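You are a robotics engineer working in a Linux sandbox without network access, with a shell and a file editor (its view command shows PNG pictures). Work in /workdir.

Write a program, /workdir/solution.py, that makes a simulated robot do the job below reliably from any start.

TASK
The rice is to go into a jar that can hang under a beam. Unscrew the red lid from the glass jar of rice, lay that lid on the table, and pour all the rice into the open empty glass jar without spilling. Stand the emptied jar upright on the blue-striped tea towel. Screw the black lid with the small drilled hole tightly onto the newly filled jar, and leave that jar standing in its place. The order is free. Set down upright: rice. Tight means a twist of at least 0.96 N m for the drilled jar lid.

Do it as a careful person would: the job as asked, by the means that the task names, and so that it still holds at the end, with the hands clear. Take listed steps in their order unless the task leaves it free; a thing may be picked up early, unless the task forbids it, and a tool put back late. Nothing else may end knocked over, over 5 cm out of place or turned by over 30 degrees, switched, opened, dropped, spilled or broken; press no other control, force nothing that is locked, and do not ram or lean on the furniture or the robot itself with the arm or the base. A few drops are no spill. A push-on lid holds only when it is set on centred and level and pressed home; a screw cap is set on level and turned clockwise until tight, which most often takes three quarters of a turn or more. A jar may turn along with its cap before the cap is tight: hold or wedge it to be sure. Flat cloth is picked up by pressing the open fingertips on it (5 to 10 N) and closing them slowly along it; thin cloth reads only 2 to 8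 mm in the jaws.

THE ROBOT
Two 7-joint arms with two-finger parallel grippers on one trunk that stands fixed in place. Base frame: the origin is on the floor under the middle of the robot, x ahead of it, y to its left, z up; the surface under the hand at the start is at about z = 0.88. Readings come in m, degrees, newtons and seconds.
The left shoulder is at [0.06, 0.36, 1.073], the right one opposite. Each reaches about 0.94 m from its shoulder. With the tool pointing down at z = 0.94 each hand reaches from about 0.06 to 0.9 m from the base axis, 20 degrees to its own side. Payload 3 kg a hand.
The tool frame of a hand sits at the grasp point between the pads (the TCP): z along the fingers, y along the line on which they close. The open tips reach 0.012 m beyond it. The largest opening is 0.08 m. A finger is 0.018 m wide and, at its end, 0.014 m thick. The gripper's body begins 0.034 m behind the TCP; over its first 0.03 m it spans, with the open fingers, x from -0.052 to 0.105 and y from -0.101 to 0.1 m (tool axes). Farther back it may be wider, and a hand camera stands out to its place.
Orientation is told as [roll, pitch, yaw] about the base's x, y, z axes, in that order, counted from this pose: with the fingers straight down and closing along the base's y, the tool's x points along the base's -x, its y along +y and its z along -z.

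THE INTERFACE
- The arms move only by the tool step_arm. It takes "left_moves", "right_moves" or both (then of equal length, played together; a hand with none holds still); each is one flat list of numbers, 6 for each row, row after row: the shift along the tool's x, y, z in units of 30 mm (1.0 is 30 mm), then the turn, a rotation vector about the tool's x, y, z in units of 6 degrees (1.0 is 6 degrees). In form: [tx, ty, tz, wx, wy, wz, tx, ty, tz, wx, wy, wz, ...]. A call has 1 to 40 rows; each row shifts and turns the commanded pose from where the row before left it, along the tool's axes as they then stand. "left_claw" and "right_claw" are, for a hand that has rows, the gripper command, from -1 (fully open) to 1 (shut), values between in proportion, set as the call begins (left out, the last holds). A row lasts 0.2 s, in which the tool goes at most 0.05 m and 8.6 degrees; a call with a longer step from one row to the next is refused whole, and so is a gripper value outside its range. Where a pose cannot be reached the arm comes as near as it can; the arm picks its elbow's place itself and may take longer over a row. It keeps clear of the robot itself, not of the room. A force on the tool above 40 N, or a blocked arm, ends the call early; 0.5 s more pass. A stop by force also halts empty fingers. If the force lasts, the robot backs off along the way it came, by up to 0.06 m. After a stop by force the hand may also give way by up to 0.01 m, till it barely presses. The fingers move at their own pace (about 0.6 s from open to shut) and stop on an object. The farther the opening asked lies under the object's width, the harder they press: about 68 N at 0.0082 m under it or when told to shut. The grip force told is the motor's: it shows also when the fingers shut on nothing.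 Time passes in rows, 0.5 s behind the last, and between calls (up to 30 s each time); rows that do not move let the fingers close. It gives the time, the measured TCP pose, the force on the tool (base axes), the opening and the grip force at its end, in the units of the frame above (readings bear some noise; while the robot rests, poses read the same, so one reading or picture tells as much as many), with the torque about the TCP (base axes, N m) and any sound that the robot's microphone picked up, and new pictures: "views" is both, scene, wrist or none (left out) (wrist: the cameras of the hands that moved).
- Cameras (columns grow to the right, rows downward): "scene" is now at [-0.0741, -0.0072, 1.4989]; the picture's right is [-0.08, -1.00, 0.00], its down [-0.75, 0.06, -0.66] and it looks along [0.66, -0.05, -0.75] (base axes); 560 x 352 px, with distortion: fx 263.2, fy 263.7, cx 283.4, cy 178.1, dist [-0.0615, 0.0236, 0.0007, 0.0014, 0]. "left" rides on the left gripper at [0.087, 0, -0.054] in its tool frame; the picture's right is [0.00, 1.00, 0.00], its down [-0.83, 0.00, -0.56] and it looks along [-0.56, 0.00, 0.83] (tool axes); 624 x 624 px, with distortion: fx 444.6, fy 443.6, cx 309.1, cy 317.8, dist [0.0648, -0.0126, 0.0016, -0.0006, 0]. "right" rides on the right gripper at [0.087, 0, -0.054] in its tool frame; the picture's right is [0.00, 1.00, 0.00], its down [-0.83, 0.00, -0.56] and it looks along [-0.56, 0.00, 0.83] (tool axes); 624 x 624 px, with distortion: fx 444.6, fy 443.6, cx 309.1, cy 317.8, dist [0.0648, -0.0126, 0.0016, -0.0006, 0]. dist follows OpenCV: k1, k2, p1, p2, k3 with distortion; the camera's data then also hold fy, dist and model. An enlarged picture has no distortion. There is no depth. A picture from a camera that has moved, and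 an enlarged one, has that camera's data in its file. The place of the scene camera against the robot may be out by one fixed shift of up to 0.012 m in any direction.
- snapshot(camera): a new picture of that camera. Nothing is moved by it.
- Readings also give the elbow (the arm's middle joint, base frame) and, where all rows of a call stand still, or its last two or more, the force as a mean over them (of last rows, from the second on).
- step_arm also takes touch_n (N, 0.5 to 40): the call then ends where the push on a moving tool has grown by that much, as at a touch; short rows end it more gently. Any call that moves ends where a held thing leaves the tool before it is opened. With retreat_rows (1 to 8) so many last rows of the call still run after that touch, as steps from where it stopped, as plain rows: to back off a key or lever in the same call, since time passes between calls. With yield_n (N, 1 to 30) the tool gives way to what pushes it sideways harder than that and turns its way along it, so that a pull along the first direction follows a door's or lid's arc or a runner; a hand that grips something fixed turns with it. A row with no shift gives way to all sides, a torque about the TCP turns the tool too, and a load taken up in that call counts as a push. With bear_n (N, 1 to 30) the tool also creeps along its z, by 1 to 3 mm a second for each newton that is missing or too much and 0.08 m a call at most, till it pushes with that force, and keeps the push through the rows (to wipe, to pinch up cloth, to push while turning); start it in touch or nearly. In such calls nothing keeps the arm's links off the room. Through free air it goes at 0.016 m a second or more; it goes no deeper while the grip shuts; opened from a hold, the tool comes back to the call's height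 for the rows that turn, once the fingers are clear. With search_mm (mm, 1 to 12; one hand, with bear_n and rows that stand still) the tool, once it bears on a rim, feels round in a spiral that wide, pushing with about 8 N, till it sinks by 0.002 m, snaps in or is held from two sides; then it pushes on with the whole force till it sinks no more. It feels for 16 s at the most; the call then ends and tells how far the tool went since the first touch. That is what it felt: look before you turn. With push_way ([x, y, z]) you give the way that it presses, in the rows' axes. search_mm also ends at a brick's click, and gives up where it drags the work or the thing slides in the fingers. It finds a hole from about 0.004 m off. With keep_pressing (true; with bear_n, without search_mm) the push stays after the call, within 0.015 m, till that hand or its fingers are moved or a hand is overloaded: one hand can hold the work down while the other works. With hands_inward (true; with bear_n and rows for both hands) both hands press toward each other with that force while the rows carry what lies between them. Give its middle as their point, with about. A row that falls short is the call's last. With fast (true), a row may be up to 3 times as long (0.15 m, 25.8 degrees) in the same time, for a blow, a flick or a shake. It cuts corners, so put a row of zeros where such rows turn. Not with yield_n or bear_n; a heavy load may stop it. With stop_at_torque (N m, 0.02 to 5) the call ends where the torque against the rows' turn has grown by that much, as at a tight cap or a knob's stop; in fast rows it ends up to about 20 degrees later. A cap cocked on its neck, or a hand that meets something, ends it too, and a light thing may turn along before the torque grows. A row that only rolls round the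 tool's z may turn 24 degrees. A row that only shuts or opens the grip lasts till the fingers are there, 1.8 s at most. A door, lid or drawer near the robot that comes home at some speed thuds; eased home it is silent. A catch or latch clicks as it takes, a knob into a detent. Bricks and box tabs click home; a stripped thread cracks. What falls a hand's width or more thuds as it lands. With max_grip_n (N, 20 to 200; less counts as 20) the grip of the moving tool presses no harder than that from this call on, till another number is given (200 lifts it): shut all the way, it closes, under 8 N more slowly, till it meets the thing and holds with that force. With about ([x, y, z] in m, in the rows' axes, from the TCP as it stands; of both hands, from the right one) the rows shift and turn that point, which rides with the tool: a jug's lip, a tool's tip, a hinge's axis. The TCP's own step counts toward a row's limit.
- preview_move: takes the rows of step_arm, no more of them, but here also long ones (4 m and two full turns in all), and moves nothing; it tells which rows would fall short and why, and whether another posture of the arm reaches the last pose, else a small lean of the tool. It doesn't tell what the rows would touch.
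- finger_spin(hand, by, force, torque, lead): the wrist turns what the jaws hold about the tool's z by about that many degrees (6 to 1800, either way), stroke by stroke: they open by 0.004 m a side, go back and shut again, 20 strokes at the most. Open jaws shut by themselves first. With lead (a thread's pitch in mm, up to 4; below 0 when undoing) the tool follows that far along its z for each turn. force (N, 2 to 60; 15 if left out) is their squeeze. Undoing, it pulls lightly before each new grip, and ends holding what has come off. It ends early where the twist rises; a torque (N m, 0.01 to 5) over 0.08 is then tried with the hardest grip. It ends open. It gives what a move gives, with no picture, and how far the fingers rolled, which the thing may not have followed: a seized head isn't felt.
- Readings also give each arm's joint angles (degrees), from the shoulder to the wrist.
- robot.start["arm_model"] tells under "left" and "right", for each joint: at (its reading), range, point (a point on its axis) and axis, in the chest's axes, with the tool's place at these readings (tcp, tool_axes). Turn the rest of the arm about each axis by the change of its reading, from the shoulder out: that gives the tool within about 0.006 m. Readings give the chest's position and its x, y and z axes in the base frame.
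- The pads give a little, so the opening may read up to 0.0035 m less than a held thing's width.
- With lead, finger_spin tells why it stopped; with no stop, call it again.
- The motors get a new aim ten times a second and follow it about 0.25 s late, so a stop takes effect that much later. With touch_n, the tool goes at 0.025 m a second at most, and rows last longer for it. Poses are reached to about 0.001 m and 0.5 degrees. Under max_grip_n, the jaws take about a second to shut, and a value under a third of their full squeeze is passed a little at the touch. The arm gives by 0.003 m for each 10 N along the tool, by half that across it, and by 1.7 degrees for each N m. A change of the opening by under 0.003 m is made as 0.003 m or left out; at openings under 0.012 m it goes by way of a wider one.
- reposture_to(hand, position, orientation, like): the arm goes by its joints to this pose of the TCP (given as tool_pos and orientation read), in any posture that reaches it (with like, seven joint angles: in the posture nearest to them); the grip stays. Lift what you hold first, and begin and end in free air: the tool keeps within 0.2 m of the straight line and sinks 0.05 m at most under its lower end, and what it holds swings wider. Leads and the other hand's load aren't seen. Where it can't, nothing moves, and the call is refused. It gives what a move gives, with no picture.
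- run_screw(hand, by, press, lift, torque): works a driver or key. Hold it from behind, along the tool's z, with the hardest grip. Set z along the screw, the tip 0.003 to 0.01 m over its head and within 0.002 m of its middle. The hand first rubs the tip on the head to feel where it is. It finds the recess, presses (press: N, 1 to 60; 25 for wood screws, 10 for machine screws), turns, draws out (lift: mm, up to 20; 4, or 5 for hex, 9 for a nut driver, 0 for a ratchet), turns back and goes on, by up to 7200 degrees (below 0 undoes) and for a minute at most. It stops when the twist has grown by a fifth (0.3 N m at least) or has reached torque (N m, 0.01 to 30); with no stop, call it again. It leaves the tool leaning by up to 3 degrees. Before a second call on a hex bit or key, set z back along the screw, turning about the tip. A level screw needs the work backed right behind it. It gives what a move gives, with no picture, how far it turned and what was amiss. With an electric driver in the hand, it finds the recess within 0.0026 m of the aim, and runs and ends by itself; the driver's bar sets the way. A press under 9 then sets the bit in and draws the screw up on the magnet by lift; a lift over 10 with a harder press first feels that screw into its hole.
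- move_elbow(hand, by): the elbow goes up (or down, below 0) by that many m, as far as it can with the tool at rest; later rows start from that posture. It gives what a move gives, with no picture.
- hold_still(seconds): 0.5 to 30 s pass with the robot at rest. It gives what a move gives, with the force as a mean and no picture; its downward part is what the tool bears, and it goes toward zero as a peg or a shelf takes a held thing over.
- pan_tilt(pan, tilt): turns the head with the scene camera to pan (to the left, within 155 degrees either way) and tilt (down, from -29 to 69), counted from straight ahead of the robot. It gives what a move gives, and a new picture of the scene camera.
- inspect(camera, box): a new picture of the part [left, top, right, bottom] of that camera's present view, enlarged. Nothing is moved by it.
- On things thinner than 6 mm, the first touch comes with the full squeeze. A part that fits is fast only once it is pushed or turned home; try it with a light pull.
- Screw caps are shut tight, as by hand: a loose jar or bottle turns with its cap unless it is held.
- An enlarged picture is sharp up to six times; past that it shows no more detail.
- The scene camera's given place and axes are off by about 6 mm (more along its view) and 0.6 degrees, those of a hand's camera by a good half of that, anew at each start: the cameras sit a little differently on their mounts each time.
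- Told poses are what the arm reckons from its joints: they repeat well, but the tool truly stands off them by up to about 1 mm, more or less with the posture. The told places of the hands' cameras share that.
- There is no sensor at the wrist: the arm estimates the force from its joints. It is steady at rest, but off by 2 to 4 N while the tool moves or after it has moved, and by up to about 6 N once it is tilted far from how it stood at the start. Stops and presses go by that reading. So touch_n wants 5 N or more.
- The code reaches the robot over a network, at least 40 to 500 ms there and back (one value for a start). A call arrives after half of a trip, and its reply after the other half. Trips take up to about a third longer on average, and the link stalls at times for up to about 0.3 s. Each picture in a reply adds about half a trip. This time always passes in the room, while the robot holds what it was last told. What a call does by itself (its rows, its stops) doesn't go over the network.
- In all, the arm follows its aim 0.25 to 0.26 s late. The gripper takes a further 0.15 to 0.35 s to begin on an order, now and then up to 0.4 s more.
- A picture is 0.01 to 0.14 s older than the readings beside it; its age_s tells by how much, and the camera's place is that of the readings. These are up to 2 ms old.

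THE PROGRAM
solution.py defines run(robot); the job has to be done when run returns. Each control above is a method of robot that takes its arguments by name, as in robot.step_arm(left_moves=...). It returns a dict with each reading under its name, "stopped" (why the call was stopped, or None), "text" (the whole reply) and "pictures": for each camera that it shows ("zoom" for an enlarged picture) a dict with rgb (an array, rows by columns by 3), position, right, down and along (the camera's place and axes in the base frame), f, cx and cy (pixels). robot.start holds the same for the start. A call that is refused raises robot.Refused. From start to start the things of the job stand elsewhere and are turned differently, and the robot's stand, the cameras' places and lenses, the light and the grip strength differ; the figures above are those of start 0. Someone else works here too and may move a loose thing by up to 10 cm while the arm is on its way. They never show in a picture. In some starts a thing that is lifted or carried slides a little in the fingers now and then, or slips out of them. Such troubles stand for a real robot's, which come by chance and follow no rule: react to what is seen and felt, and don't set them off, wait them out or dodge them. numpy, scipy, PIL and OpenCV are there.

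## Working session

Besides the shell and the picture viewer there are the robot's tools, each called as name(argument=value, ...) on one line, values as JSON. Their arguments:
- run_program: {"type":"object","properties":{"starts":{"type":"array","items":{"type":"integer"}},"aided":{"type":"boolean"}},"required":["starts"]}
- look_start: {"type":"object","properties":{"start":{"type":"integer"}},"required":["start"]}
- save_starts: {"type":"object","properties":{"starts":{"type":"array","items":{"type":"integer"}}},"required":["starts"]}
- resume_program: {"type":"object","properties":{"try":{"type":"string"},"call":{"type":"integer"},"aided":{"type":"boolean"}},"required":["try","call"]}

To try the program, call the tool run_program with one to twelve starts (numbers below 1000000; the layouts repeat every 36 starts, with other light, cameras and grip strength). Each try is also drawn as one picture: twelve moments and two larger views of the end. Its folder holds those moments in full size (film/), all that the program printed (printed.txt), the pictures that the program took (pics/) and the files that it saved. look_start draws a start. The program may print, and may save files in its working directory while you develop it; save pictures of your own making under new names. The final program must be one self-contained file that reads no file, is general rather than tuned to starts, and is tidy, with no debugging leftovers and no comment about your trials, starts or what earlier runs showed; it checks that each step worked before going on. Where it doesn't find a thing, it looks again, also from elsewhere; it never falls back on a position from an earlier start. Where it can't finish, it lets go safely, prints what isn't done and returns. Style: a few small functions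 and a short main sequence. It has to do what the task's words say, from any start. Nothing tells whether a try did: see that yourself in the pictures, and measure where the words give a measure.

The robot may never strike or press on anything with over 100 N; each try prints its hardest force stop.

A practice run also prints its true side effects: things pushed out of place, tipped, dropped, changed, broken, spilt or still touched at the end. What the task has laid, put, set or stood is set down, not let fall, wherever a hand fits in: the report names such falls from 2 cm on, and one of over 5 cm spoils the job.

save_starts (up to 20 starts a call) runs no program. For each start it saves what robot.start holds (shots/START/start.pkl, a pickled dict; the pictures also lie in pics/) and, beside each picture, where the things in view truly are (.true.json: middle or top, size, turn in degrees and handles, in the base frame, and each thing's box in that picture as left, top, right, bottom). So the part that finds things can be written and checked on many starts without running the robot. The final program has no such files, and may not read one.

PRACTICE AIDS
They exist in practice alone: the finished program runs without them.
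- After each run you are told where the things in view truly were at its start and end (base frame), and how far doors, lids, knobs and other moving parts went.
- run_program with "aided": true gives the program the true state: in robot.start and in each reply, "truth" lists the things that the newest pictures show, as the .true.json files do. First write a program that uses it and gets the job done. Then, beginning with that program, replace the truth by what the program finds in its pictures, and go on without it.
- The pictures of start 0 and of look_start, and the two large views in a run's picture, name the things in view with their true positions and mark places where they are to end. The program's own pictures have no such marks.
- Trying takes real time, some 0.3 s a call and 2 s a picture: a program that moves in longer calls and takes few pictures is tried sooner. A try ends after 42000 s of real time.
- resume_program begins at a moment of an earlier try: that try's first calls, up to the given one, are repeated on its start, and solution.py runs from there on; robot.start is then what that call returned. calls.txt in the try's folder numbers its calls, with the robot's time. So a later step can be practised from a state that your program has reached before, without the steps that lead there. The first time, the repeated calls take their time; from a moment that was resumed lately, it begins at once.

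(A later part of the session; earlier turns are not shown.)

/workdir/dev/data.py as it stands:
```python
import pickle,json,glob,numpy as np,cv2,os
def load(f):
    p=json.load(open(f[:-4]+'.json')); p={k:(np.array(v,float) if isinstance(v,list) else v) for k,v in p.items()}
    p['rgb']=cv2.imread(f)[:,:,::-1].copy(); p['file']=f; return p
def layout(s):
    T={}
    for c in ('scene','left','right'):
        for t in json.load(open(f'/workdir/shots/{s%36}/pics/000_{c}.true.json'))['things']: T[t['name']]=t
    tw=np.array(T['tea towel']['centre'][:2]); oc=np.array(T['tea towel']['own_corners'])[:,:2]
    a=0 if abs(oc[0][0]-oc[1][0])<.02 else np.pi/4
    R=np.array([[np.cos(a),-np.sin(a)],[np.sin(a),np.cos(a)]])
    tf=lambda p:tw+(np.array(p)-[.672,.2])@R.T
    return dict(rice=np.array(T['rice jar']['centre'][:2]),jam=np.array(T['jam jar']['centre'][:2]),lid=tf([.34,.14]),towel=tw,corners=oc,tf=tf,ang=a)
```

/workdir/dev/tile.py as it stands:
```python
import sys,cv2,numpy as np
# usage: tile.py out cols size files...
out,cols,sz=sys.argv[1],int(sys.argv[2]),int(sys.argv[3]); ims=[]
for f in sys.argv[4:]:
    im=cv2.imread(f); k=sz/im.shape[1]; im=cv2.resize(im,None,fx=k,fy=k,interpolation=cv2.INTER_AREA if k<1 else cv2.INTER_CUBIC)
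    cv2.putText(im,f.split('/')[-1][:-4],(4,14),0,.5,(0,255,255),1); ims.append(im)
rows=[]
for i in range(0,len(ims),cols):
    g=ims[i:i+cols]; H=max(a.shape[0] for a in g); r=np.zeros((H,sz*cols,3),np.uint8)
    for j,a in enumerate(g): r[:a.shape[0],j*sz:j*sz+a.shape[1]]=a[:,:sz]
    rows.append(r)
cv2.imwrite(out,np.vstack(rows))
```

View /workdir/dev/v.png

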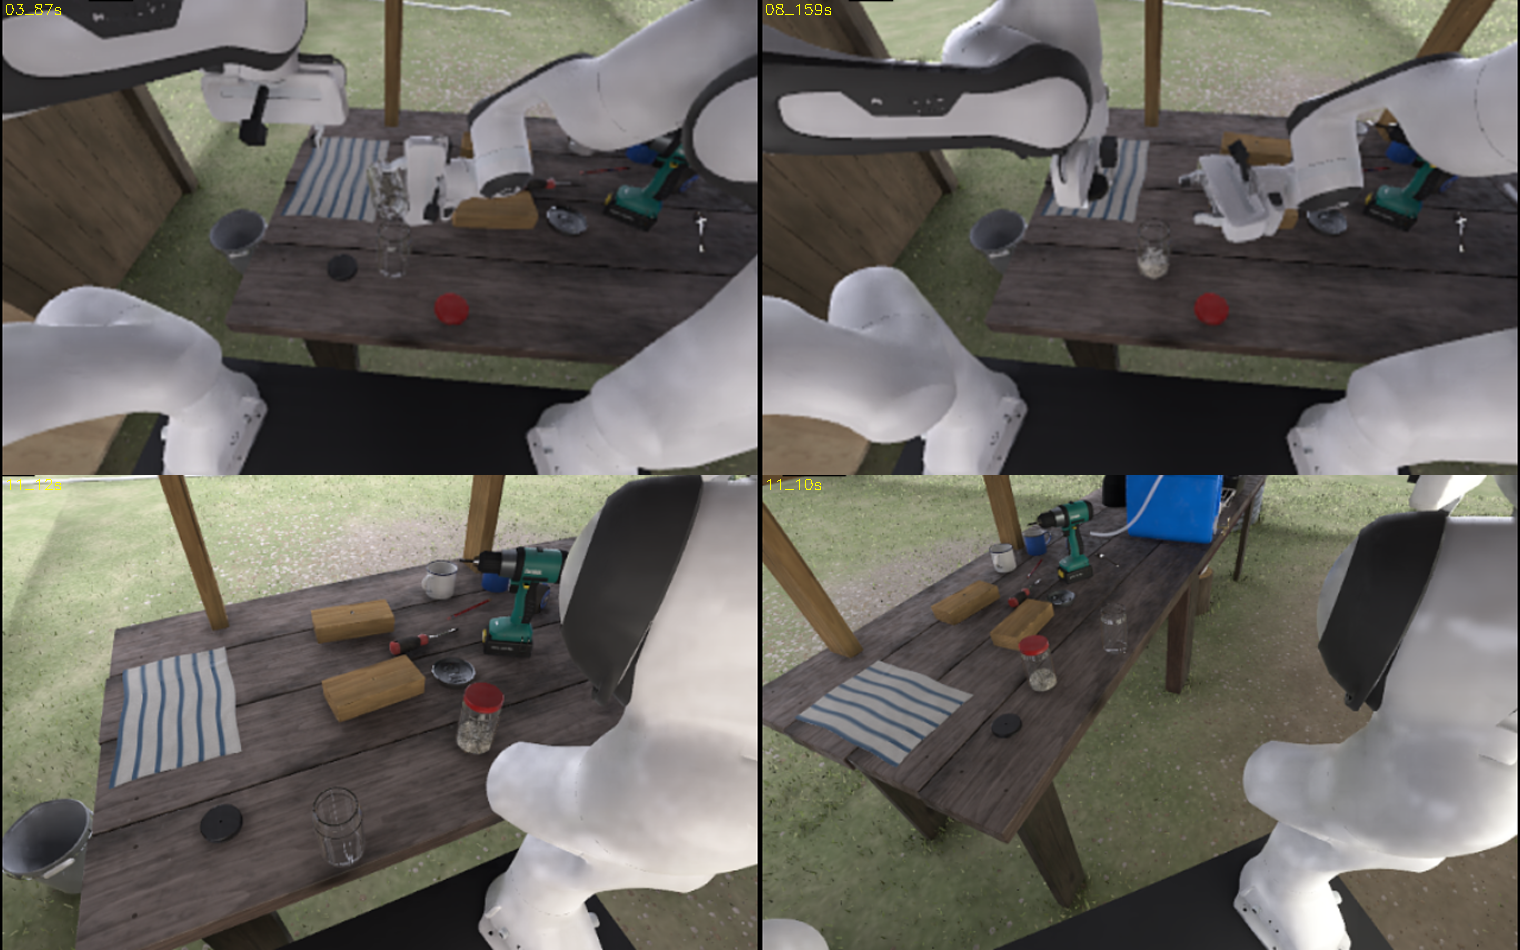

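```bash
mkdir -p /workdir/src && cd /workdir && cat > src/1_base.py <<'E'
"""Refill the rice into the empty jar, close that jar and stand the emptied one on the towel.

One hand holds a jar from the side while the other looks and works from above.
Poses are 4x4 matrices in the base frame, heights are counted from the table top,
and headings are degrees about the vertical.
"""
import warnings
from dataclasses import dataclass

import cv2
import numpy as np
from scipy import ndimage
from scipy.spatial.transform import Rotation

TABLE = 0.88
JAR_RADIUS, JAR_HEIGHT, RIM_RADIUS = 0.036, 0.125, 0.030
LID_RADIUS, LID_HEIGHT, CLOSED_HEIGHT = 0.0335, 0.011, 0.127
HOLD_HEIGHT = 0.062     # where the side hand takes a jar
HOLD_SHORT = 0.004      # its TCP stays this far short of the jar's axis
LOOK_HEIGHT = 0.14      # TCP over a thing while the hand camera measures it
CARRY_LIFT = 0.04
STROKE = 28             # degrees each way that the two hands leave each other for twisting
TIGHT = 1.4             # N m, with a reserve over the 0.96 asked
PARK = np.radians([-50, -30, 0, 112, 0, 98, -70])
UP = np.array([0.0, 0.0, 1.0])


class Trouble(Exception):
    """A step did not work."""


@dataclass(eq=False)
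class Thing:
    """A jar or lid, told by its round top."""
    name: str
    colour: str             # "red", "black" or "glass"
    top: float
    xy: np.ndarray = None   # None while it does not stand on the table


# ---------------------------------------------------------------- poses

def towards(heading):
    return np.array([np.cos(np.radians(heading)), np.sin(np.radians(heading)), 0.0])


def heading_of(way):
    return np.degrees(np.arctan2(way[1], way[0]))


def make_pose(position, x, z):
    return np.vstack([np.column_stack([x, np.cross(z, x), z, position]), [0, 0, 0, 1]])


def from_above(xy, height, heading):
    """Fingers down, with the hand camera on the side of the heading."""
    return make_pose([*xy, TABLE + height], towards(heading), -UP)


def from_side(xy, heading, lift=0.0, back=0.0):
    """Fingers level along the heading, camera on top, round a jar at xy."""
    way = towards(heading)
    return make_pose([*xy, TABLE + HOLD_HEIGHT + lift] - (HOLD_SHORT + back) * way, UP, way)


def shifted(pose, by):
    moved = pose.copy()
    moved[:3, 3] += by
    return moved


def pouring(xy, heading, side, tilt, mouth):
    """Side hand rolled so that its jar tips into the jar at xy; mouth is counted from the TCP."""
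    way, angle = towards(heading + 90 * side), np.radians(tilt)
    before = np.interp(tilt, [0, 45, 75, 90], [0.075, 0.035, 0.016, 0.014])
    over = np.interp(tilt, [0, 45, 75, 105], [CARRY_LIFT, 0.035, 0.018, 0.009])
    axis = UP * np.cos(angle) + way * np.sin(angle)
    to_lip = mouth * axis + LID_RADIUS * (way * np.cos(angle) - UP * np.sin(angle))
    lip = [*xy, TABLE + JAR_HEIGHT + over] - before * way
    return make_pose(lip - to_lip - HOLD_SHORT * towards(heading), axis, towards(heading))


def steps_between(first, last, reach, turn):
    """Even steps from the poses first to the poses last, at most reach m and turn degrees long."""
    shift = last[:, :3, 3] - first[:, :3, 3]
    spin = Rotation.from_matrix(last[:, :3, :3] @ first[:, :3, :3].transpose(0, 2, 1)).as_rotvec()
    count = int(max(np.linalg.norm(shift, axis=1).max() / reach,
                    np.degrees(np.linalg.norm(spin, axis=1).max()) / turn)) + 1
    for share in np.arange(1, count + 1) / count:
        poses = first.copy()
        poses[:, :3, 3] += share * shift
        poses[:, :3, :3] = Rotation.from_rotvec(share * spin).as_matrix() @ first[:, :3, :3]
        yield poses


E
cat > src/2_kin.py <<'E'
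# ---------------------------------------------------------------- arm model

# Balls (x, y, z, radius) in the tool frame that cover the hand, and a jar held in it.
HAND = np.array(
    [(0, y, z, 0.03) for y in (-0.072, -0.025, 0.025, 0.072) for z in (-0.062, -0.092)]
    + [(0, y, z, 0.012) for y in (-0.047, 0.047) for z in (0, -0.02)]
    + [(0, 0, z, 0.046) for z in (-0.15, -0.2, -0.245)]
    + [(-0.027, 0, -0.076, 0.025), (0, -0.055, -0.125, 0.035), (0, 0.06, -0.125, 0.025),
       (0.087, 0, -0.056, 0.016), (0.055, 0, -0.07, 0.015)])
JAR_FROM_SIDE = np.array([(x, 0, HOLD_SHORT, JAR_RADIUS) for x in (-0.035, 0, 0.035)])
JAR_FROM_ABOVE = np.array([(0, 0, z, JAR_RADIUS) for z in (0.02, 0.055, 0.09)])
NOTHING = np.zeros((0, 4))


class Linkage:
    """Kinematics of one arm, for many postures (rows of seven angles, radians) at once."""

    def __init__(self, model, chest):
        self.zero, self.limits = np.radians(model["at"]), np.radians(model["range"]).T
        self.points = np.add(model["point"], chest)
        self.axes = model["axis"] / np.linalg.norm(model["axis"], axis=1, keepdims=True)
        self.tool = make_pose(np.add(model["tcp"], chest), *np.array(model["tool_axes"])[::2])

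    def forward(self, postures):
        """The tool poses, and a point and the axis of each joint."""
        frame, points, axes = np.tile(np.eye(4), (len(postures), 1, 1)), [], []
        for point, axis, angle in zip(self.points, self.axes, (postures - self.zero).T):
            points.append(frame[:, :3, :3] @ point + frame[:, :3, 3])
            axes.append(frame[:, :3, :3] @ axis)
            joint = np.tile(np.eye(4), (len(postures), 1, 1))
            joint[:, :3, :3] = Rotation.from_rotvec(np.outer(angle, axis)).as_matrix()
            joint[:, :3, 3] = point - joint[:, :3, :3] @ point
            frame = frame @ joint
        return frame @ self.tool, np.stack(points, 1), np.stack(axes, 1)

    def follow(self, postures, goals, rounds):
        """Go to the goal poses by the least joint motion, as the arm does; and which got there."""
        for _ in range(rounds):
            poses, points, axes = self.forward(postures)
            spin = Rotation.from_matrix(goals[:, :3, :3] @ poses[:, :3, :3].transpose(0, 2, 1))
            miss = np.hstack([goals[:, :3, 3] - poses[:, :3, 3], 0.3 * spin.as_rotvec()])
            rates = np.concatenate([np.cross(axes, poses[:, None, :3, 3] - points), 0.3 * axes], 2)
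            damped = rates.transpose(0, 2, 1) @ rates + 1e-4 * np.eye(6)
            change = (rates @ np.linalg.solve(damped, miss[..., None]))[..., 0]
            change /= np.maximum(1, np.abs(change).max(1, keepdims=True) / 0.4)
            postures = np.clip(postures + change, *self.limits)
        return postures, np.abs(miss).max(1) < 0.002

    def balls(self, postures, load=NOTHING):
        """Balls (x, y, z, radius) that cover the arm, from the shoulder out, and its load."""
        poses, points, axes = self.forward(postures)
        shoulder, upper, elbow, wrist = (points[:, joint] for joint in (1, 2, 3, 5))
        forearm = axes[:, 4] * np.sum(axes[:, 4] * (elbow - wrist), 1, keepdims=True)
        links = [(shoulder + k * (upper - shoulder), 0.085) for k in (0, 0.33, 0.66, 1)]
        links += [(elbow + k * axes[:, 3], 0.075) for k in (-0.04, 0.04)]
        links += [(wrist + k * forearm, 0.065) for k in (0.9, 0.7, 0.5)]
        links += [(wrist + k * forearm + 0.075 * axes[:, 5], 0.055) for k in (0.4, 0.2, 0)]
        links += [(wrist, 0.06)]
        arm = np.stack([np.column_stack([centre, np.full(len(centre), r)]) for centre, r in links], 1)
        hand = np.tile(np.vstack([HAND, load]), (len(postures), 1, 1))
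        hand[..., :3] = hand[..., :3] @ poses[:, :3, :3].transpose(0, 2, 1) + poses[:, None, :3, 3]
        return np.concatenate([arm, hand], 1)


E
cat > src/4_plan.py <<'E'
# ---------------------------------------------------------------- planning

FOREARM = 6     # first ball beyond the elbow


class Room:
    """All that one arm has to keep clear of: the table, the things on it and the robot itself."""

    def __init__(self, arm, table, but=(), other=NOTHING):
        self.arm, self.table = arm, table
        self.things = [thing for thing in table.things if thing.xy is not None and thing not in but]
        self.mast = np.array([(-0.15, 0, z, 0.1) for z in np.arange(1.0, 1.6, 0.1)])
        self.posts = np.array([(0.06, y, z, 0.1) for y in (-0.36, 0.36) for z in (0.87, 0.97, 1.07)])
        self.other = other

    def gaps(self, postures, load=NOTHING):
        """The free space round each ball of the arm."""
        balls = self.arm.links.balls(postures, load)
        centres = balls[..., :3]
        gaps = np.minimum(centres[..., 2] - TABLE + 0.012, self.table.clutter_gap(centres))
        for thing in self.things:
            beside = np.linalg.norm(centres[..., :2] - thing.xy, axis=-1) - JAR_RADIUS
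            gaps = np.minimum(gaps, np.maximum(beside, centres[..., 2] - TABLE - thing.top))
        for first, body in ((0, np.vstack([self.mast, self.other])), (FOREARM, self.posts)):
            apart = cdist(centres[:, first:].reshape(-1, 3), body[:, :3]) - body[:, 3]
            gaps[:, first:] = np.minimum(gaps[:, first:], apart.min(1).reshape(len(balls), -1))
        return gaps - balls[..., 3]


@dataclass
class Plan:
    """Legs of tool poses for one arm, with the posture at the end of each."""
    arm: "Arm"
    legs: list
    postures: list
    cost: float = 0.0


def begin(arm, poses):
    """Plans that start at one of these poses, in the various postures that reach it."""
    seeds = np.radians([(a, 0, b, 110, c, 110, d) for a, b in ((-40, 50), (20, 0), (80, -50))
                        for c in (-90, 0, 90) for d in (-140, 40)])
    goals = np.repeat(poses, len(seeds), axis=0)
    postures, reached = arm.links.follow(np.tile(seeds, (len(poses), 1)), goals, 25)
    return [Plan(arm, [[goal]], [posture]) for goal, posture in zip(goals[reached], postures[reached])]


def extend(plans, choices, room, load=NOTHING, keep=40):
    """Add each leg of choices(last pose) to each plan; return the best that are clear, best first."""
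    tries = [(plan, leg) for plan in plans for leg in choices(plan.legs[-1][-1])]
    if not tries:
        return []
    links = room.arm.links
    keys = np.array([[plan.legs[-1][-1], *leg] for plan, leg in tries])
    postures = np.array([plan.postures[-1] for plan, _ in tries])
    gaps, spare, effort, good = room.gaps(postures, load), np.inf, 0.0, True
    for key in range(1, keys.shape[1]):
        for goals in steps_between(keys[:, key - 1], keys[:, key], 0.04, 12):
            following, reached = links.follow(postures, goals, 3)
            effort += np.sum((following - postures) ** 2, axis=1)
            postures, good = following, good & reached
            gaps = np.minimum(gaps, room.gaps(postures, load))
            spare = np.minimum(spare, np.minimum(postures - links.limits[0], links.limits[1] - postures))
    good &= (gaps.min(1) > 0) & (spare.min(1) > 0.05)
    costs = np.exp(-gaps / 0.02).sum(1) + 4 * np.exp(-spare / 0.15).sum(1) + effort
    costs += [plan.cost for plan, _ in tries]
    best = {}
    for i in sorted(np.flatnonzero(good), key=costs.__getitem__):
        plan, leg = tries[i]
        best.setdefault(tuple(np.round(postures[i] / 0.3)),
                        Plan(plan.arm, plan.legs + [leg], plan.postures + [postures[i]], costs[i]))
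    return list(best.values())[:keep]


def to_pour(plans, table, source, target, mouth=JAR_HEIGHT - HOLD_HEIGHT):
    """Add two legs: carry the held jar beside the target, and tip it over it and back."""
    def carry(pose):
        lifted = from_side((pose @ [0, 0, HOLD_SHORT, 1])[:2], heading_of(pose[:3, 2]), CARRY_LIFT)
        return [[lifted, pouring(target.xy, heading_of(pose[:3, 2]) + turn, side, 0, mouth)]
                for turn in range(-90, 91, 15) for side in (-1, 1)]

    def tip(pose):
        side = -np.sign(pose[:2, 1] @ (target.xy - pose[:2, 3]))
        tilts = [*range(15, 151, 15), *range(135, -1, -15)]
        return [[pouring(target.xy, heading_of(pose[:3, 2]), side, tilt, mouth) for tilt in tilts]]

    if not plans:
        return []
    room = Room(plans[0].arm, table, but=[source])
    return extend(extend(plans, carry, room, JAR_FROM_SIDE, keep=200), tip, room)


def to_towel(plans, table, jar):
    """Add two legs: carry the held jar over the towel, and set it down and draw back."""
    def carry(pose):
        raised = shifted(pose, (TABLE + HOLD_HEIGHT + 0.14 - pose[2, 3]) * UP)
        return [[start, from_side(spot, heading_of(pose[:3, 2]) + turn, start[2, 3] - TABLE - HOLD_HEIGHT),
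                 from_side(spot, heading_of(pose[:3, 2]) + turn, CARRY_LIFT)]
                for start in (pose, raised) for spot in table.towel_spots() for turn in range(-90, 91, 30)]

    def leave(pose):
        down = shifted(pose, -CARRY_LIFT * UP)
        back = shifted(down, -0.07 * pose[:3, 2])
        return [[down, back, shifted(back, 0.2 * UP)]]

    if not plans:
        return []
    room = Room(plans[0].arm, table, but=[jar])
    return extend(extend(plans[:20], carry, room, JAR_FROM_SIDE), leave, room)


def plan_hold(holder, twister, table, jar, target=None):
    """The best pair of plans: one hand holds the jar (and can pour it), the other works on its top."""
    def approach(pose):
        heading = heading_of(pose[:3, 2])
        return [[from_side(jar.xy, heading, back=0.07), from_side(jar.xy, heading)]]

    def twist(pose):
        heading = heading_of(pose[:3, 0])
        return [[from_above(jar.xy, jar.top + height, heading + turn)
                 for height, turn in ((LOOK_HEIGHT, STROKE), (0.02, STROKE), (0.02, -STROKE))]]

    holds = begin(holder, [from_side(jar.xy, heading, 0.2, 0.07) for heading in range(0, 360, 15)])
    holds = extend(holds, approach, Room(holder, table, but=[jar]))
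    if target:
        holds = to_towel(to_pour(holds, table, jar, target), table, jar)
    pairs = []
    for hold in list({id(hold.postures[1]): hold for hold in holds[::-1]}.values())[-8:]:
        over = from_above(jar.xy, jar.top + LOOK_HEIGHT, heading_of(hold.legs[0][0][:3, 2]))
        room = Room(twister, table, but=[jar], other=holder.links.balls(hold.postures[1][None])[0])
        pairs += [(hold.cost + top.cost, hold, top) for top in extend(begin(twister, [over]), twist, room)]
    return min(pairs, key=lambda pair: pair[0], default=None)


E
cat > dev/plan_test.py <<'E'
import sys,time,pickle
from scipy.spatial.distance import cdist
for f in ('1_base','2_kin','4_plan'): exec(open(f'src/{f}.py').read())
exec(open('dev/data.py').read())
class A:
    def __init__(s,st,h): s.name=h; s.links=Linkage(st['arm_model'][h],st['chest position'])
class Tb:
    def __init__(s,L):
        s.L=L; s.rice=Thing('rice','red',.127,L['rice']); s.jam=Thing('jam','glass',.125,L['jam']); s.lid=Thing('lid','black',.011,L['lid'])
        s.things=[s.rice,s.jam,s.lid]
        a=L['ang']; s.R=np.array([[np.cos(a),-np.sin(a)],[np.sin(a),np.cos(a)]])
    def clutter_gap(s,c):
        p=(c[...,:2]-s.L['towel'])@s.R+[.672,.2]; z=c[...,2]-TABLE; g=np.full(z.shape,1.)
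        for cx,cy,hx,hy,h in ((.54,-.21,.055,.105,.06),(.53,-.4,.05,.05,.02),(.56,-.586,.06,.07,.25),(.62,-.49,.04,.05,.25),(.78,-.22,.06,.11,.06)):
            d=np.stack([np.abs(p[...,0]-cx)-hx,np.abs(p[...,1]-cy)-hy,z-h],-1); g=np.minimum(g,np.linalg.norm(np.maximum(d,0),axis=-1))
        return g
    def towel_spots(s): return [s.L['tf'](p) for p in ((.672,.2),(.58,.2),(.58,.165))]
np.set_printoptions(precision=2,suppress=True,linewidth=200)
for s in (map(int,sys.argv[1:]) if len(sys.argv)>1 else range(36)):
    st=pickle.load(open(f'shots/{s}/start.pkl','rb')); l,r=A(st,'left'),A(st,'right'); T=Tb(layout(s)); t=time.time(); out=f'{s:2d}'
    for jar,tg in ((T.rice,T.jam),(T.jam,None)):
        for h,o in ((r,l),(l,r)):
            p=plan_hold(h,o,T,jar,tg)
            out+=' | '+h.name[0]+(' %5.1f top %4.1f az %4d'%(p[1].cost,p[2].cost,heading_of(p[1].legs[0][0][:3,2])) if p else ' '*23)
        T.rice.xy=None; T.lid.xy=None
    print(out,'%.1fs'%(time.time()-t),flush=True)
E
OMP_NUM_THREADS=1 timeout 560 python3 dev/plan_test.py
```

```text
 0 | r                        | l                        | r   2.6 top  3.7 az -165 | l   2.5 top  3.2 az -149 1.9s
 1 | r                        | l  24.6 top  3.4 az  -45 | r                        | l   2.8 top  2.5 az -105 2.1s
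 2 | r                        | l                        | r   2.6 top  2.3 az  -14 | l   2.5 top  2.2 az -120 3.1s
 3 | r                        | l  20.1 top  2.4 az    0 | r                        | l   2.5 top  2.3 az    0 3.7s
 4 | r  25.4 top  2.3 az  -30 | l  21.3 top  2.2 az -120 | r                        | l   2.6 top  3.8 az -120 5.2s
 5 | r  25.4 top  2.4 az  -59 | l  22.3 top  2.8 az  -30 | r   2.6 top  2.8 az  -30 | l   2.8 top  3.2 az   14 3.6s
 6 | r  26.8 top  2.2 az  -30 | l  22.5 top  3.1 az  -30 | r   3.1 top  2.3 az  -14 | l   2.5 top  2.3 az -135 3.9s
 7 | r                        | l  22.1 top  2.6 az  -30 | r   2.6 top  2.2 az  -14 | l   2.6 top  2.2 az  -90 4.6s
 8 | r                        | l                        | r   2.6 top  2.4 az  -14 | l   2.5 top  2.2 az -105 3.4s
 9 | r                        | l  29.6 top  2.9 az  -45 | r   2.6 top  2.3 az  -14 | l   2.5 top  2.2 az -105 3.7s
10 | r  28.6 top  2.2 az  -30 | l  20.4 top  2.5 az  -14 | r   2.7 top  2.3 az  -30 | l   2.6 top  2.7 az    0 3.6s
11 | r                        | l                        | r   2.6 top  2.3 az  -14 | l   2.5 top  2.2 az -120 3.7s
12 | r                        | l                        | r                        | l   2.6 top  4.7 az -120 1.8s
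13 | r                        | l                        | r   2.5 top  2.3 az   90 | l   2.5 top  2.5 az   14 2.9s
14 | r  25.9 top  3.2 az  -75 | l  21.2 top  3.5 az  -30 | r   2.7 top  2.4 az  -14 | l   2.6 top  2.3 az -135 4.1s
15 | r  25.6 top  2.9 az  -59 | l  22.4 top  5.2 az  -45 | r   3.0 top  2.3 az  -14 | l   2.5 top  2.3 az -135 3.8s
16 | r                        | l  22.3 top  5.1 az -135 | r   3.4 top  2.3 az  -45 | l   2.7 top  2.4 az  -14 3.9s
17 | r                        | l  22.7 top  2.7 az  -45 | r   2.9 top  2.7 az  -30 | l   2.6 top  2.3 az -135 3.1s
18 | r  22.5 top  2.3 az    0 | l                        | r                        | l                        3.0s
19 | r  27.6 top  2.3 az   14 | l                        | r   2.6 top  2.3 az  -30 | l   2.6 top  2.8 az    0 4.4s
20 | r                        | l  27.0 top  2.3 az  -30 | r   2.6 top  2.4 az  -30 | l   2.5 top  2.2 az -105 3.3s
21 | r                        | l                        | r   3.4 top  2.2 az  -30 | l   2.8 top  2.4 az  -14 3.6s
22 | r  24.4 top  2.5 az  105 | l  24.6 top  5.4 az  -45 | r   2.6 top  2.5 az  180 | l   2.6 top  2.5 az -149 2.7s
23 | r  29.8 top  2.3 az   90 | l  22.5 top  2.8 az  -30 | r   2.8 top  2.3 az  -14 | l   2.6 top  2.3 az -135 3.7s
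24 | r  20.5 top  2.1 az  105 | l  19.7 top  2.7 az  -14 | r   2.5 top  2.7 az  119 | l   2.6 top  2.7 az -149 4.8s
25 | r  25.7 top  4.5 az  -75 | l  26.7 top  5.3 az  -45 | r   2.7 top  2.9 az  -14 | l   2.5 top  2.2 az -105 3.5s
26 | r                        | l  24.1 top  5.3 az  -45 | r   2.6 top  2.4 az    0 | l   2.5 top  2.3 az -135 3.3s
27 | r                        | l  23.8 top  3.4 az  -30 | r   2.6 top  3.3 az  -59 | l   2.9 top  2.4 az  -14 2.2s
28 | r                        | l  20.5 top  3.4 az    0 | r   2.5 top  2.2 az  135 | l   2.6 top  2.3 az -105 4.4s
29 | r  28.6 top  2.1 az   59 | l  19.9 top  2.2 az  -14 | r   2.7 top  2.3 az  -14 | l   2.5 top  2.3 az -135 3.4s
30 | r                        | l                        | r   2.6 top  2.3 az  -30 | l   2.5 top  2.3 az -120 2.5s
31 | r  24.1 top  2.2 az  -14 | l  20.5 top  3.8 az   14 | r   3.0 top  2.3 az  -45 | l   2.6 top  2.3 az  -14 4.4s
32 | r                        | l  18.7 top  2.1 az -105 | r   2.7 top  4.5 az -149 | l   2.5 top  2.7 az -149 4.2s
33 | r  21.3 top  4.1 az  -59 | l  22.1 top  3.9 az  -30 | r   2.7 top  2.5 az  -45 | l   2.7 top  2.4 az  -14 4.1s
34 | r  24.3 top  2.2 az   90 | l  21.0 top  2.6 az  -14 | r   2.5 top  2.7 az  180 | l   2.6 top  2.5 az  180 3.2s
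35 | r                        | l                        | r   2.6 top  2.3 az  -14 | l   2.5 top  2.2 az -120 2.8s
```

```bash
cd /workdir && cat > dev/plan_diag.py <<'E'
exec(open('dev/plan_test.py').read().split('for s in (map')[0])
_ext=extend
def extend(plans,choices,room,load=NOTHING,keep=40):
    r=_ext(plans,choices,room,load,KEEP or keep)
    if choices.__name__!='twist': print('   ',choices.__name__,len(plans),'->',len(r),'%.1f'%r[0].cost if r else '',sorted({int(round(heading_of(p.legs[0][0][:3,2]))) for p in r}))
    return r
KEEP=int(sys.argv[1])
for s in map(int,sys.argv[2:]):
    st=pickle.load(open(f'shots/{s}/start.pkl','rb')); l,r=A(st,'left'),A(st,'right'); T=Tb(layout(s))
    for h,o in ((r,l),(l,r)):
        print(s,h.name,T.rice.xy,T.jam.xy); p=plan_hold(h,o,T,T.rice,T.jam); print('   =>',p and p[0])
E
OMP_NUM_THREADS=1 python3 dev/plan_diag.py 300 0 2 11 21
```

```text
0 right [ 0.34 -0.39] [ 0.23 -0.09]
    approach 226 -> 19 2.8 [-105, 60, 75, 90, 105]
    carry 19 -> 49 8.6 [-105, 60, 75, 90, 105]
    tip 49 -> 5 16.0 [60, 75, 90]
    carry 5 -> 31 20.2 [60, 75, 90]
    leave 31 -> 11 24.2 [60, 75, 90]
   => None
0 left [ 0.34 -0.39] [ 0.23 -0.09]
    approach 103 -> 0  []
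   => None
2 right [0.25 0.01] [0.43 0.01]
    approach 250 -> 10 3.5 [-90, 105, 120]
    carry 10 -> 27 9.4 [-90, 105, 120]
    tip 27 -> 6 20.2 [-90]
    carry 6 -> 2 27.5 [-90]
    leave 2 -> 0  []
   => None
2 left [0.25 0.01] [0.43 0.01]
    approach 256 -> 21 3.1 [30, 90, 105, 120]
    carry 21 -> 92 8.2 [30, 90, 105, 120]
    tip 92 -> 71 12.9 [30, 90, 105, 120]
    carry 20 -> 98 17.6 [90, 105]
    leave 98 -> 20 21.8 [90, 105]
   => None
11 right [ 0.42 -0.34] [0.42 0.04]
    approach 235 -> 30 2.9 [-75, -60, 60, 75, 90]
    carry 30 -> 81 8.6 [-75, -60, 60, 75, 90]
    tip 81 -> 42 14.4 [-75, -60, 75, 90]
    carry 20 -> 20 20.4 [-75, -60]
    leave 20 -> 0  []
   => None
11 left [ 0.42 -0.34] [0.42 0.04]
    approach 98 -> 9 3.0 [-75, -45, -30]
    carry 9 -> 48 8.4 [-45, -30]
    tip 48 -> 39 14.0 [-45, -30]
    carry 20 -> 84 17.8 [-45, -30]
    leave 84 -> 4 27.7 [-45, -30]
   => 30.185122203979386
21 right [ 0.24 -0.26] [ 0.43 -0.16]
    approach 233 -> 38 2.8 [-105, -90, -75, -60, -45, 105, 120]
    carry 38 -> 108 8.1 [-105, -90, -75, -60, 105, 120]
    tip 108 -> 61 13.0 [-105, -90, -75, -60]
    carry 20 -> 103 17.0 [-90, -75]
    leave 103 -> 50 21.0 [-90, -75]
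   => None
21 left [ 0.24 -0.26] [ 0.43 -0.16]
    approach 166 -> 12 3.7 [-105, -90, -60, -45]
    carry 12 -> 16 10.3 [-90, -60]
    tip 16 -> 10 19.6 [-60]
    carry 10 -> 59 22.6 [-60]
    leave 59 -> 26 25.2 [-60]
   => None
```

```bash
cd /workdir && cat > dev/plan_diag.py <<'E'
exec(open('dev/plan_test.py').read().split('for s in (map')[0])
from collections import Counter
src=open('src/4_plan.py').read()
src=src.replace("    good &= (gaps.min(1) > 0)","    DIAG(choices,tries,good,gaps,spare)\n    good &= (gaps.min(1) > 0)").replace('[:keep]','[:KEEP or keep]')
def DIAG(choices,tries,good,gaps,spare):
    if choices.__name__=='twist' and not TW: return
    by={}
    for (p,l),g,ga,sp in zip(tries,good,gaps,spare):
        why='j%d'%(sp.argmin()+1) if sp.min()<=.05 else 'reach' if not g else 'b%d'%ga.argmin() if ga.min()<=0 else 'OK'
        by.setdefault(int(round(heading_of(p.legs[0][0][:3,0 if choices.__name__=='twist' else 2]))),Counter())[why]+=1
    print('  ',choices.__name__,' '.join(f"{k}:{','.join(f'{a}x{b}' for a,b in v.most_common(3))}" for k,v in sorted(by.items())))
exec(src)
KEEP=int(sys.argv[1]); TW=0
for s in map(int,sys.argv[2:]):
    st=pickle.load(open(f'shots/{s}/start.pkl','rb')); l,r=A(st,'left'),A(st,'right'); T=Tb(layout(s))
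    for h,o in ((r,l),(l,r)):
        print(s,h.name,T.rice.xy,T.jam.xy); p=plan_hold(h,o,T,T.rice,T.jam); print('   =>',p and p[0])
E
OMP_NUM_THREADS=1 python3 dev/plan_diag.py 300 2
```

```text
2 right [0.25 0.01] [0.43 0.01]
   approach -165:b29x10,b12x2 -150:b14x12 -135:b13x13,b3x1 -120:b28x10,b3x3,b8x2 -105:b28x10,b3x2,b8x2 -90:b11x9,b5x1,b6x1 -75:b11x9,b6x3,j2x1 -60:b27x9,b6x2,b7x1 -45:b27x5,b9x4,j2x2 -30:b11x4,b7x2,j2x2 -15:b11x8,b8x3,j2x3 0:b27x10,j2x2,reachx1 15:b27x6,j4x3,j5x2 30:j2x5 45:j2x4,j4x1 90:j2x1 105:OKx4,j4x3,reachx2 120:OKx8,reachx2,b3x1 135:b27x12,b3x1 150:b27x12,j6x1 165:b30x12 180:b25x12
   carry -90:OKx10,reachx5,j4x3 105:j5x21,b19x15,OKx12 120:b19x45,j5x28,OKx18
   tip -90:OKx6,j6x3,j5x1 105:j7x2 120:j7x15
   carry -90:j5x94,reachx49,b9x18
   leave -90:reachx1,b11x1
   => None
2 left [0.25 0.01] [0.43 0.01]
   approach -165:b29x12 -150:b14x12 -135:b13x12,j2x1,b3x1 -120:b28x9,b3x1,reachx1 -105:j4x6,b10x3 -45:j2x4,j4x1 -30:j2x4,j6x1 -15:b11x4,j4x3,b10x2 0:b27x9,j2x2,b9x1 15:b12x8,b9x3,j2x3 30:b8x5,b12x4,j2x2 45:b11x8,b6x2,b8x1 60:b27x10,b7x2,b6x1 75:b27x5,b12x4,b6x3 90:OKx9,b4x2,b6x1 105:OKx12,b9x2,b3x1 120:OKx8,b10x3,b3x2 135:b27x12,b11x2,b3x1 150:b26x14 165:b30x10,b12x2 180:b25x12
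   carry 30:OKx12,j5x6,b33x5 90:OKx63,b33x49,reachx25 105:OKx59,b33x55,reachx29 120:b33x30,b19x27,OKx25
   tip 30:OKx5,j5x3,j6x2 90:OKx25,j6x9,j7x1 105:OKx36,j6x3 120:OKx8
   carry 90:OKx67,j5x54,reachx40 105:OKx97,j5x60,reachx56
   leave 90:OKx14,reachx8,b27x8 105:reachx14,b27x10,b12x9
   => None
```

```bash
cd /workdir && cat > dev/ring_dims.py <<'E'
exec(open('src/1_base.py').read()); exec(open('dev/data.py').read())
def project(p,X):
    d=np.asarray(X,float)-p['position']; z=np.maximum(d@p['along'],1e-3); x=d@p['right']/z; y=d@p['down']/z
    k1,k2,p1,p2,_=p.get('dist',np.zeros(5)); r=np.minimum(x*x+y*y,3); k=1+k1*r+k2*r*r
    return np.stack([p['cx']+p['f']*(x*k+2*p1*x*y+p2*(r+2*x*x)),p['cy']+p.get('fy',p['f'])*(y*k+p1*(r+2*y*y)+2*p2*x*y)],-1).astype(np.float32)
def field(p,c,z,step=.0005,span=.06):
    g=np.arange(-span,span+1e-9,step); X,Y=np.meshgrid(g+c[0],g+c[1],indexing='ij'); G=np.stack([X,Y,X*0+z],-1)
    im=cv2.remap(np.log(p['rgb'].astype(np.float32)+12),project(p,G),None,1); im=cv2.GaussianBlur(im,(0,0),.8)
    e=np.gradient(im,axis=0)+1j*np.gradient(im,axis=1)
    return (e**2).sum(-1)/((abs(e)**2).sum(-1)+.04**2),g
P='runs/003_start0/pics/'
for f,c,zs in ((P+'001_right.png',[.339,-.392],(1.007,.996)),(P+'006_left.png',[.226,-.087],(1.005,.995,.978,.88)),(P+'004_left.png',[.226,-.087],(1.005,.995,.978,.88)),(P+'008_left.png',[.34,.09],(.891,.88)),('runs/010_start23/pics/119_left.png',[.355,.027],(1.005,.995,.978,.88))):
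    p=load(f); print(f,p['position'])
    for z in zs:
        F,g=field(p,c,z); k=np.arange(-.04,.0401,.0005); K=k[:,None]+1j*k[None,:]; out=[]
        for r in np.arange(.027,.0375,.0005):
            w=np.exp(-((abs(K)-r)/.0005)**2/2); T=w*(K/(abs(K)+1e-9))**2/w.sum()
            S=cv2.filter2D(F.real,-1,T.real)+cv2.filter2D(F.imag,-1,T.imag); S=S[100:141,100:141]; i,j=np.unravel_index(S.argmax(),S.shape)
            out.append('%.1f:%.2f(%.1f,%.1f)'%(r*1e3,S.max(),(i-20)/2,(j-20)/2))
        print('  ',z,' '.join(o for o in out if float(o.split(':')[1][:4])>.33))
E
python3 dev/ring_dims.py; python3 dev/tile.py dev/v.png 4 420 runs/003_start0/pics/00{1_right,4_left,6_left,8_left}.png runs/010_start23/pics/{113,119}_left.png runs/009_start23/pics/{068,094}_right.png
```

```text
runs/003_start0/pics/001_right.png [ 0.2526 -0.3922  1.113 ]
   1.007 29.5:0.34(-10.0,2.5) 30.0:0.37(-9.5,2.0) 30.5:0.40(-9.0,2.0) 31.0:0.43(-1.0,3.0) 31.5:0.62(-1.5,2.0) 32.0:0.71(-1.5,1.5) 32.5:0.71(-2.5,1.5) 33.0:0.77(-2.5,2.0) 33.5:0.72(-2.5,2.0) 34.0:0.58(-4.0,2.0) 34.5:0.53(-4.5,2.0) 35.0:0.44(-4.5,3.0) 35.5:0.40(-4.0,4.0) 36.0:0.35(-4.5,-1.5)
   0.996 31.5:0.38(-10.0,2.0) 32.0:0.36(-10.0,1.5) 32.5:0.34(-2.5,2.0) 33.0:0.36(-2.0,2.0) 33.5:0.38(-1.5,2.0) 34.0:0.41(-0.5,2.0) 34.5:0.50(7.5,2.5) 35.0:0.68(7.5,2.0) 35.5:0.71(7.5,2.0) 36.0:0.71(6.0,1.5) 36.5:0.77(6.0,2.0) 37.0:0.70(6.0,2.0)
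runs/003_start0/pics/006_left.png [ 0.1511 -0.0425  1.1144]
   1.005 27.0:0.51(5.5,0.0) 27.5:0.56(3.5,1.5) 28.0:0.77(2.5,1.5) 28.5:0.84(2.5,1.5) 29.0:0.78(2.0,1.0) 29.5:0.80(3.0,0.5) 30.0:0.77(1.5,0.5) 30.5:0.78(2.0,1.5) 31.0:0.76(2.0,1.5) 31.5:0.57(2.0,1.5) 32.0:0.49(-1.0,3.5) 32.5:0.45(-1.5,3.0) 33.0:0.41(0.0,3.5) 33.5:0.37(1.0,4.5) 34.0:0.37(7.5,5.5) 34.5:0.37(8.0,5.5) 35.0:0.37(7.5,7.0) 35.5:0.36(8.0,7.0) 36.0:0.39(-4.5,6.5) 36.5:0.39(-4.0,7.0) 37.0:0.36(-3.5,7.5)
   0.995 27.0:0.62(-1.0,4.0) 27.5:0.61(-0.5,4.0) 28.0:0.59(-0.5,3.0) 28.5:0.56(-1.0,3.0) 29.0:0.53(-1.5,4.0) 29.5:0.57(-8.0,7.0) 30.0:0.58(-8.5,7.0) 30.5:0.74(9.5,-2.5) 31.0:0.85(9.5,-2.5) 31.5:0.81(9.0,-2.5) 32.0:0.79(10.0,-3.5) 32.5:0.80(9.0,-4.0) 33.0:0.75(9.5,-3.5) 33.5:0.79(9.0,-2.5) 34.0:0.71(9.0,-2.5) 34.5:0.50(9.0,-2.0) 35.0:0.48(5.5,-0.5) 35.5:0.44(5.0,-1.5) 36.0:0.40(7.0,0.0) 36.5:0.37(8.0,1.0) 37.0:0.34(4.0,0.5)
   0.978 27.0:0.56(10.0,-6.5) 27.5:0.57(10.0,-7.0) 28.0:0.55(10.0,-7.0) 28.5:0.52(10.0,-6.0) 29.0:0.51(10.0,-4.5) 29.5:0.52(10.0,-3.5) 30.0:0.57(10.0,-3.0) 30.5:0.60(10.0,-2.5) 31.0:0.62(9.5,-2.0) 31.5:0.60(10.0,-1.5) 32.0:0.60(10.0,-2.5) 32.5:0.57(9.5,-2.5) 33.0:0.54(9.0,-2.0) 33.5:0.53(1.5,1.5) 34.0:0.58(1.5,1.5) 34.5:0.59(1.0,2.0) 35.0:0.54(1.5,2.5) 35.5:0.59(4.0,1.0) 36.0:0.65(4.0,0.5) 36.5:0.62(4.0,0.0) 37.0:0.57(3.5,0.0)
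   0.88 33.5:0.37(1.5,2.5) 34.0:0.34(2.0,2.5) 34.5:0.35(2.5,2.0) 35.0:0.35(2.5,1.5)
runs/003_start0/pics/004_left.png [ 0.1515 -0.0423  1.2533]
   1.005 27.0:0.64(-2.5,3.5) 27.5:0.62(-2.0,4.0) 28.0:0.71(2.0,2.0) 28.5:0.72(1.5,2.0) 29.0:0.71(1.0,2.5) 29.5:0.75(1.0,0.5) 30.0:0.77(0.5,1.0) 30.5:0.76(1.5,1.5) 31.0:0.77(1.5,2.0) 31.5:0.68(1.5,2.0) 32.0:0.60(-6.0,6.5) 32.5:0.56(-4.0,5.5) 33.0:0.61(-3.5,5.0) 33.5:0.61(-3.0,5.0) 34.0:0.58(-2.5,5.5) 34.5:0.54(-4.5,3.0) 35.0:0.50(-4.5,2.5) 35.5:0.46(-4.0,2.0) 36.0:0.42(0.0,7.0) 36.5:0.39(0.0,7.5) 37.0:0.36(-5.0,0.5)
   0.995 27.0:0.58(0.5,2.5) 27.5:0.63(0.5,3.0) 28.0:0.64(0.0,2.0) 28.5:0.64(1.0,2.5) 29.0:0.68(5.0,0.5) 29.5:0.73(5.0,0.5) 30.0:0.71(4.5,0.5) 30.5:0.73(3.5,1.0) 31.0:0.77(3.5,-0.5) 31.5:0.76(3.5,-0.5) 32.0:0.78(4.5,0.0) 32.5:0.74(4.5,0.5) 33.0:0.64(-3.5,5.0) 33.5:0.57(3.5,1.5) 34.0:0.58(-1.0,3.5) 34.5:0.61(-0.5,3.0) 35.0:0.60(0.0,4.0) 35.5:0.57(-1.5,2.0) 36.0:0.52(-1.5,1.5) 36.5:0.49(-2.0,0.5) 37.0:0.45(-1.0,0.0)
   0.978 27.0:0.40(2.5,-3.0) 27.5:0.47(7.0,-0.5) 28.0:0.53(7.0,-0.5) 28.5:0.55(7.0,-1.5) 29.0:0.61(5.5,0.0) 29.5:0.63(5.0,-1.0) 30.0:0.65(5.5,-0.5) 30.5:0.63(5.5,-0.5) 31.0:0.69(10.0,-2.5) 31.5:0.73(10.0,-2.5) 32.0:0.71(9.5,-2.5) 32.5:0.74(8.5,-2.0) 33.0:0.77(8.5,-3.5) 33.5:0.76(8.5,-3.5) 34.0:0.78(9.5,-3.0) 34.5:0.76(10.0,-2.5) 35.0:0.66(9.5,-2.0) 35.5:0.60(8.5,-1.5) 36.0:0.56(3.5,1.0) 36.5:0.59(4.0,0.5) 37.0:0.61(4.5,0.5)
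   0.88 27.0:0.35(10.0,-2.5) 27.5:0.36(10.0,-2.5) 33.5:0.35(1.0,3.5) 34.0:0.40(1.0,3.5) 34.5:0.38(1.0,2.5) 35.0:0.36(2.0,2.5) 35.5:0.35(2.0,2.0)
runs/003_start0/pics/008_left.png [0.2541 0.0906 1.0136]
   0.891 31.0:0.35(-1.0,-0.5) 31.5:0.39(1.0,2.0) 32.0:0.56(1.5,2.5) 32.5:0.59(1.5,2.5) 33.0:0.59(0.5,1.5) 33.5:0.65(0.5,2.5) 34.0:0.60(0.5,2.5) 34.5:0.46(-1.0,2.0) 35.0:0.47(-1.5,2.5) 35.5:0.42(-1.5,3.5) 36.0:0.41(-1.5,4.5) 36.5:0.39(-1.0,5.0) 37.0:0.35(-1.0,5.5)
   0.88 33.5:0.34(6.0,-0.5) 34.0:0.35(6.5,0.0) 34.5:0.43(9.0,2.5) 35.0:0.58(9.5,2.5) 35.5:0.59(9.5,2.5) 36.0:0.59(8.0,2.0) 36.5:0.66(8.0,2.5) 37.0:0.60(8.0,2.5)
runs/010_start23/pics/119_left.png [0.2955 0.0913 1.182 ]
   1.005 27.0:0.72(-0.5,2.0) 27.5:0.78(-0.5,2.0) 28.0:0.81(-1.0,1.0) 28.5:0.82(-1.0,1.0) 29.0:0.80(0.0,1.0) 29.5:0.82(0.0,2.0) 30.0:0.72(0.0,2.0) 30.5:0.59(-1.0,3.5) 31.0:0.55(-1.0,4.0) 31.5:0.50(-2.0,6.5) 32.0:0.51(-2.0,6.5) 32.5:0.53(-4.0,7.0) 33.0:0.55(-4.0,7.0) 33.5:0.53(-6.0,5.0) 34.0:0.48(-6.5,4.5) 34.5:0.45(-4.5,5.0) 35.0:0.43(-8.5,3.5) 35.5:0.44(-8.5,3.0) 36.0:0.42(-8.5,3.0) 36.5:0.37(-8.0,2.5) 37.0:0.36(-10.0,2.0)
   0.995 27.0:0.58(-1.5,2.0) 27.5:0.54(-1.5,4.5) 28.0:0.54(0.0,-3.0) 28.5:0.71(3.0,-1.5) 29.0:0.78(3.0,-1.5) 29.5:0.79(2.0,-2.5) 30.0:0.82(2.0,-2.5) 30.5:0.81(3.0,-2.5) 31.0:0.83(3.0,-1.5) 31.5:0.77(3.5,-1.5) 32.0:0.63(-4.5,6.5) 32.5:0.57(2.5,0.0) 33.0:0.52(2.0,0.5) 33.5:0.51(1.0,3.5) 34.0:0.51(1.0,3.5) 34.5:0.54(-0.5,4.0) 35.0:0.55(-0.5,4.0) 35.5:0.52(-3.0,1.5) 36.0:0.47(-3.5,1.0) 36.5:0.44(-1.5,1.5) 37.0:0.43(-5.5,0.0)
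   0.978 27.0:0.58(3.0,-4.0) 27.5:0.62(3.5,-3.5) 28.0:0.67(4.0,-4.5) 28.5:0.70(4.5,-4.0) 29.0:0.67(4.5,-4.0) 29.5:0.57(4.0,-3.5) 30.0:0.56(3.5,-0.5) 30.5:0.55(3.5,-2.0) 31.0:0.68(8.5,-7.5) 31.5:0.78(8.5,-7.5) 32.0:0.78(8.0,-8.0) 32.5:0.83(7.5,-8.5) 33.0:0.82(8.5,-9.0) 33.5:0.81(8.5,-8.0) 34.0:0.83(9.0,-7.5) 34.5:0.74(9.0,-7.5) 35.0:0.61(0.5,1.5) 35.5:0.57(8.0,-5.5) 36.0:0.52(8.0,-5.0) 36.5:0.51(6.5,-2.5) 37.0:0.52(6.5,-2.0)
   0.88 34.0:0.36(2.5,1.0) 34.5:0.35(1.0,-1.0) 35.0:0.37(1.5,-1.0) 35.5:0.38(2.5,-1.0) 36.0:0.36(2.5,-1.0) 36.5:0.36(3.0,-2.0) 37.0:0.37(3.5,-2.5)
```

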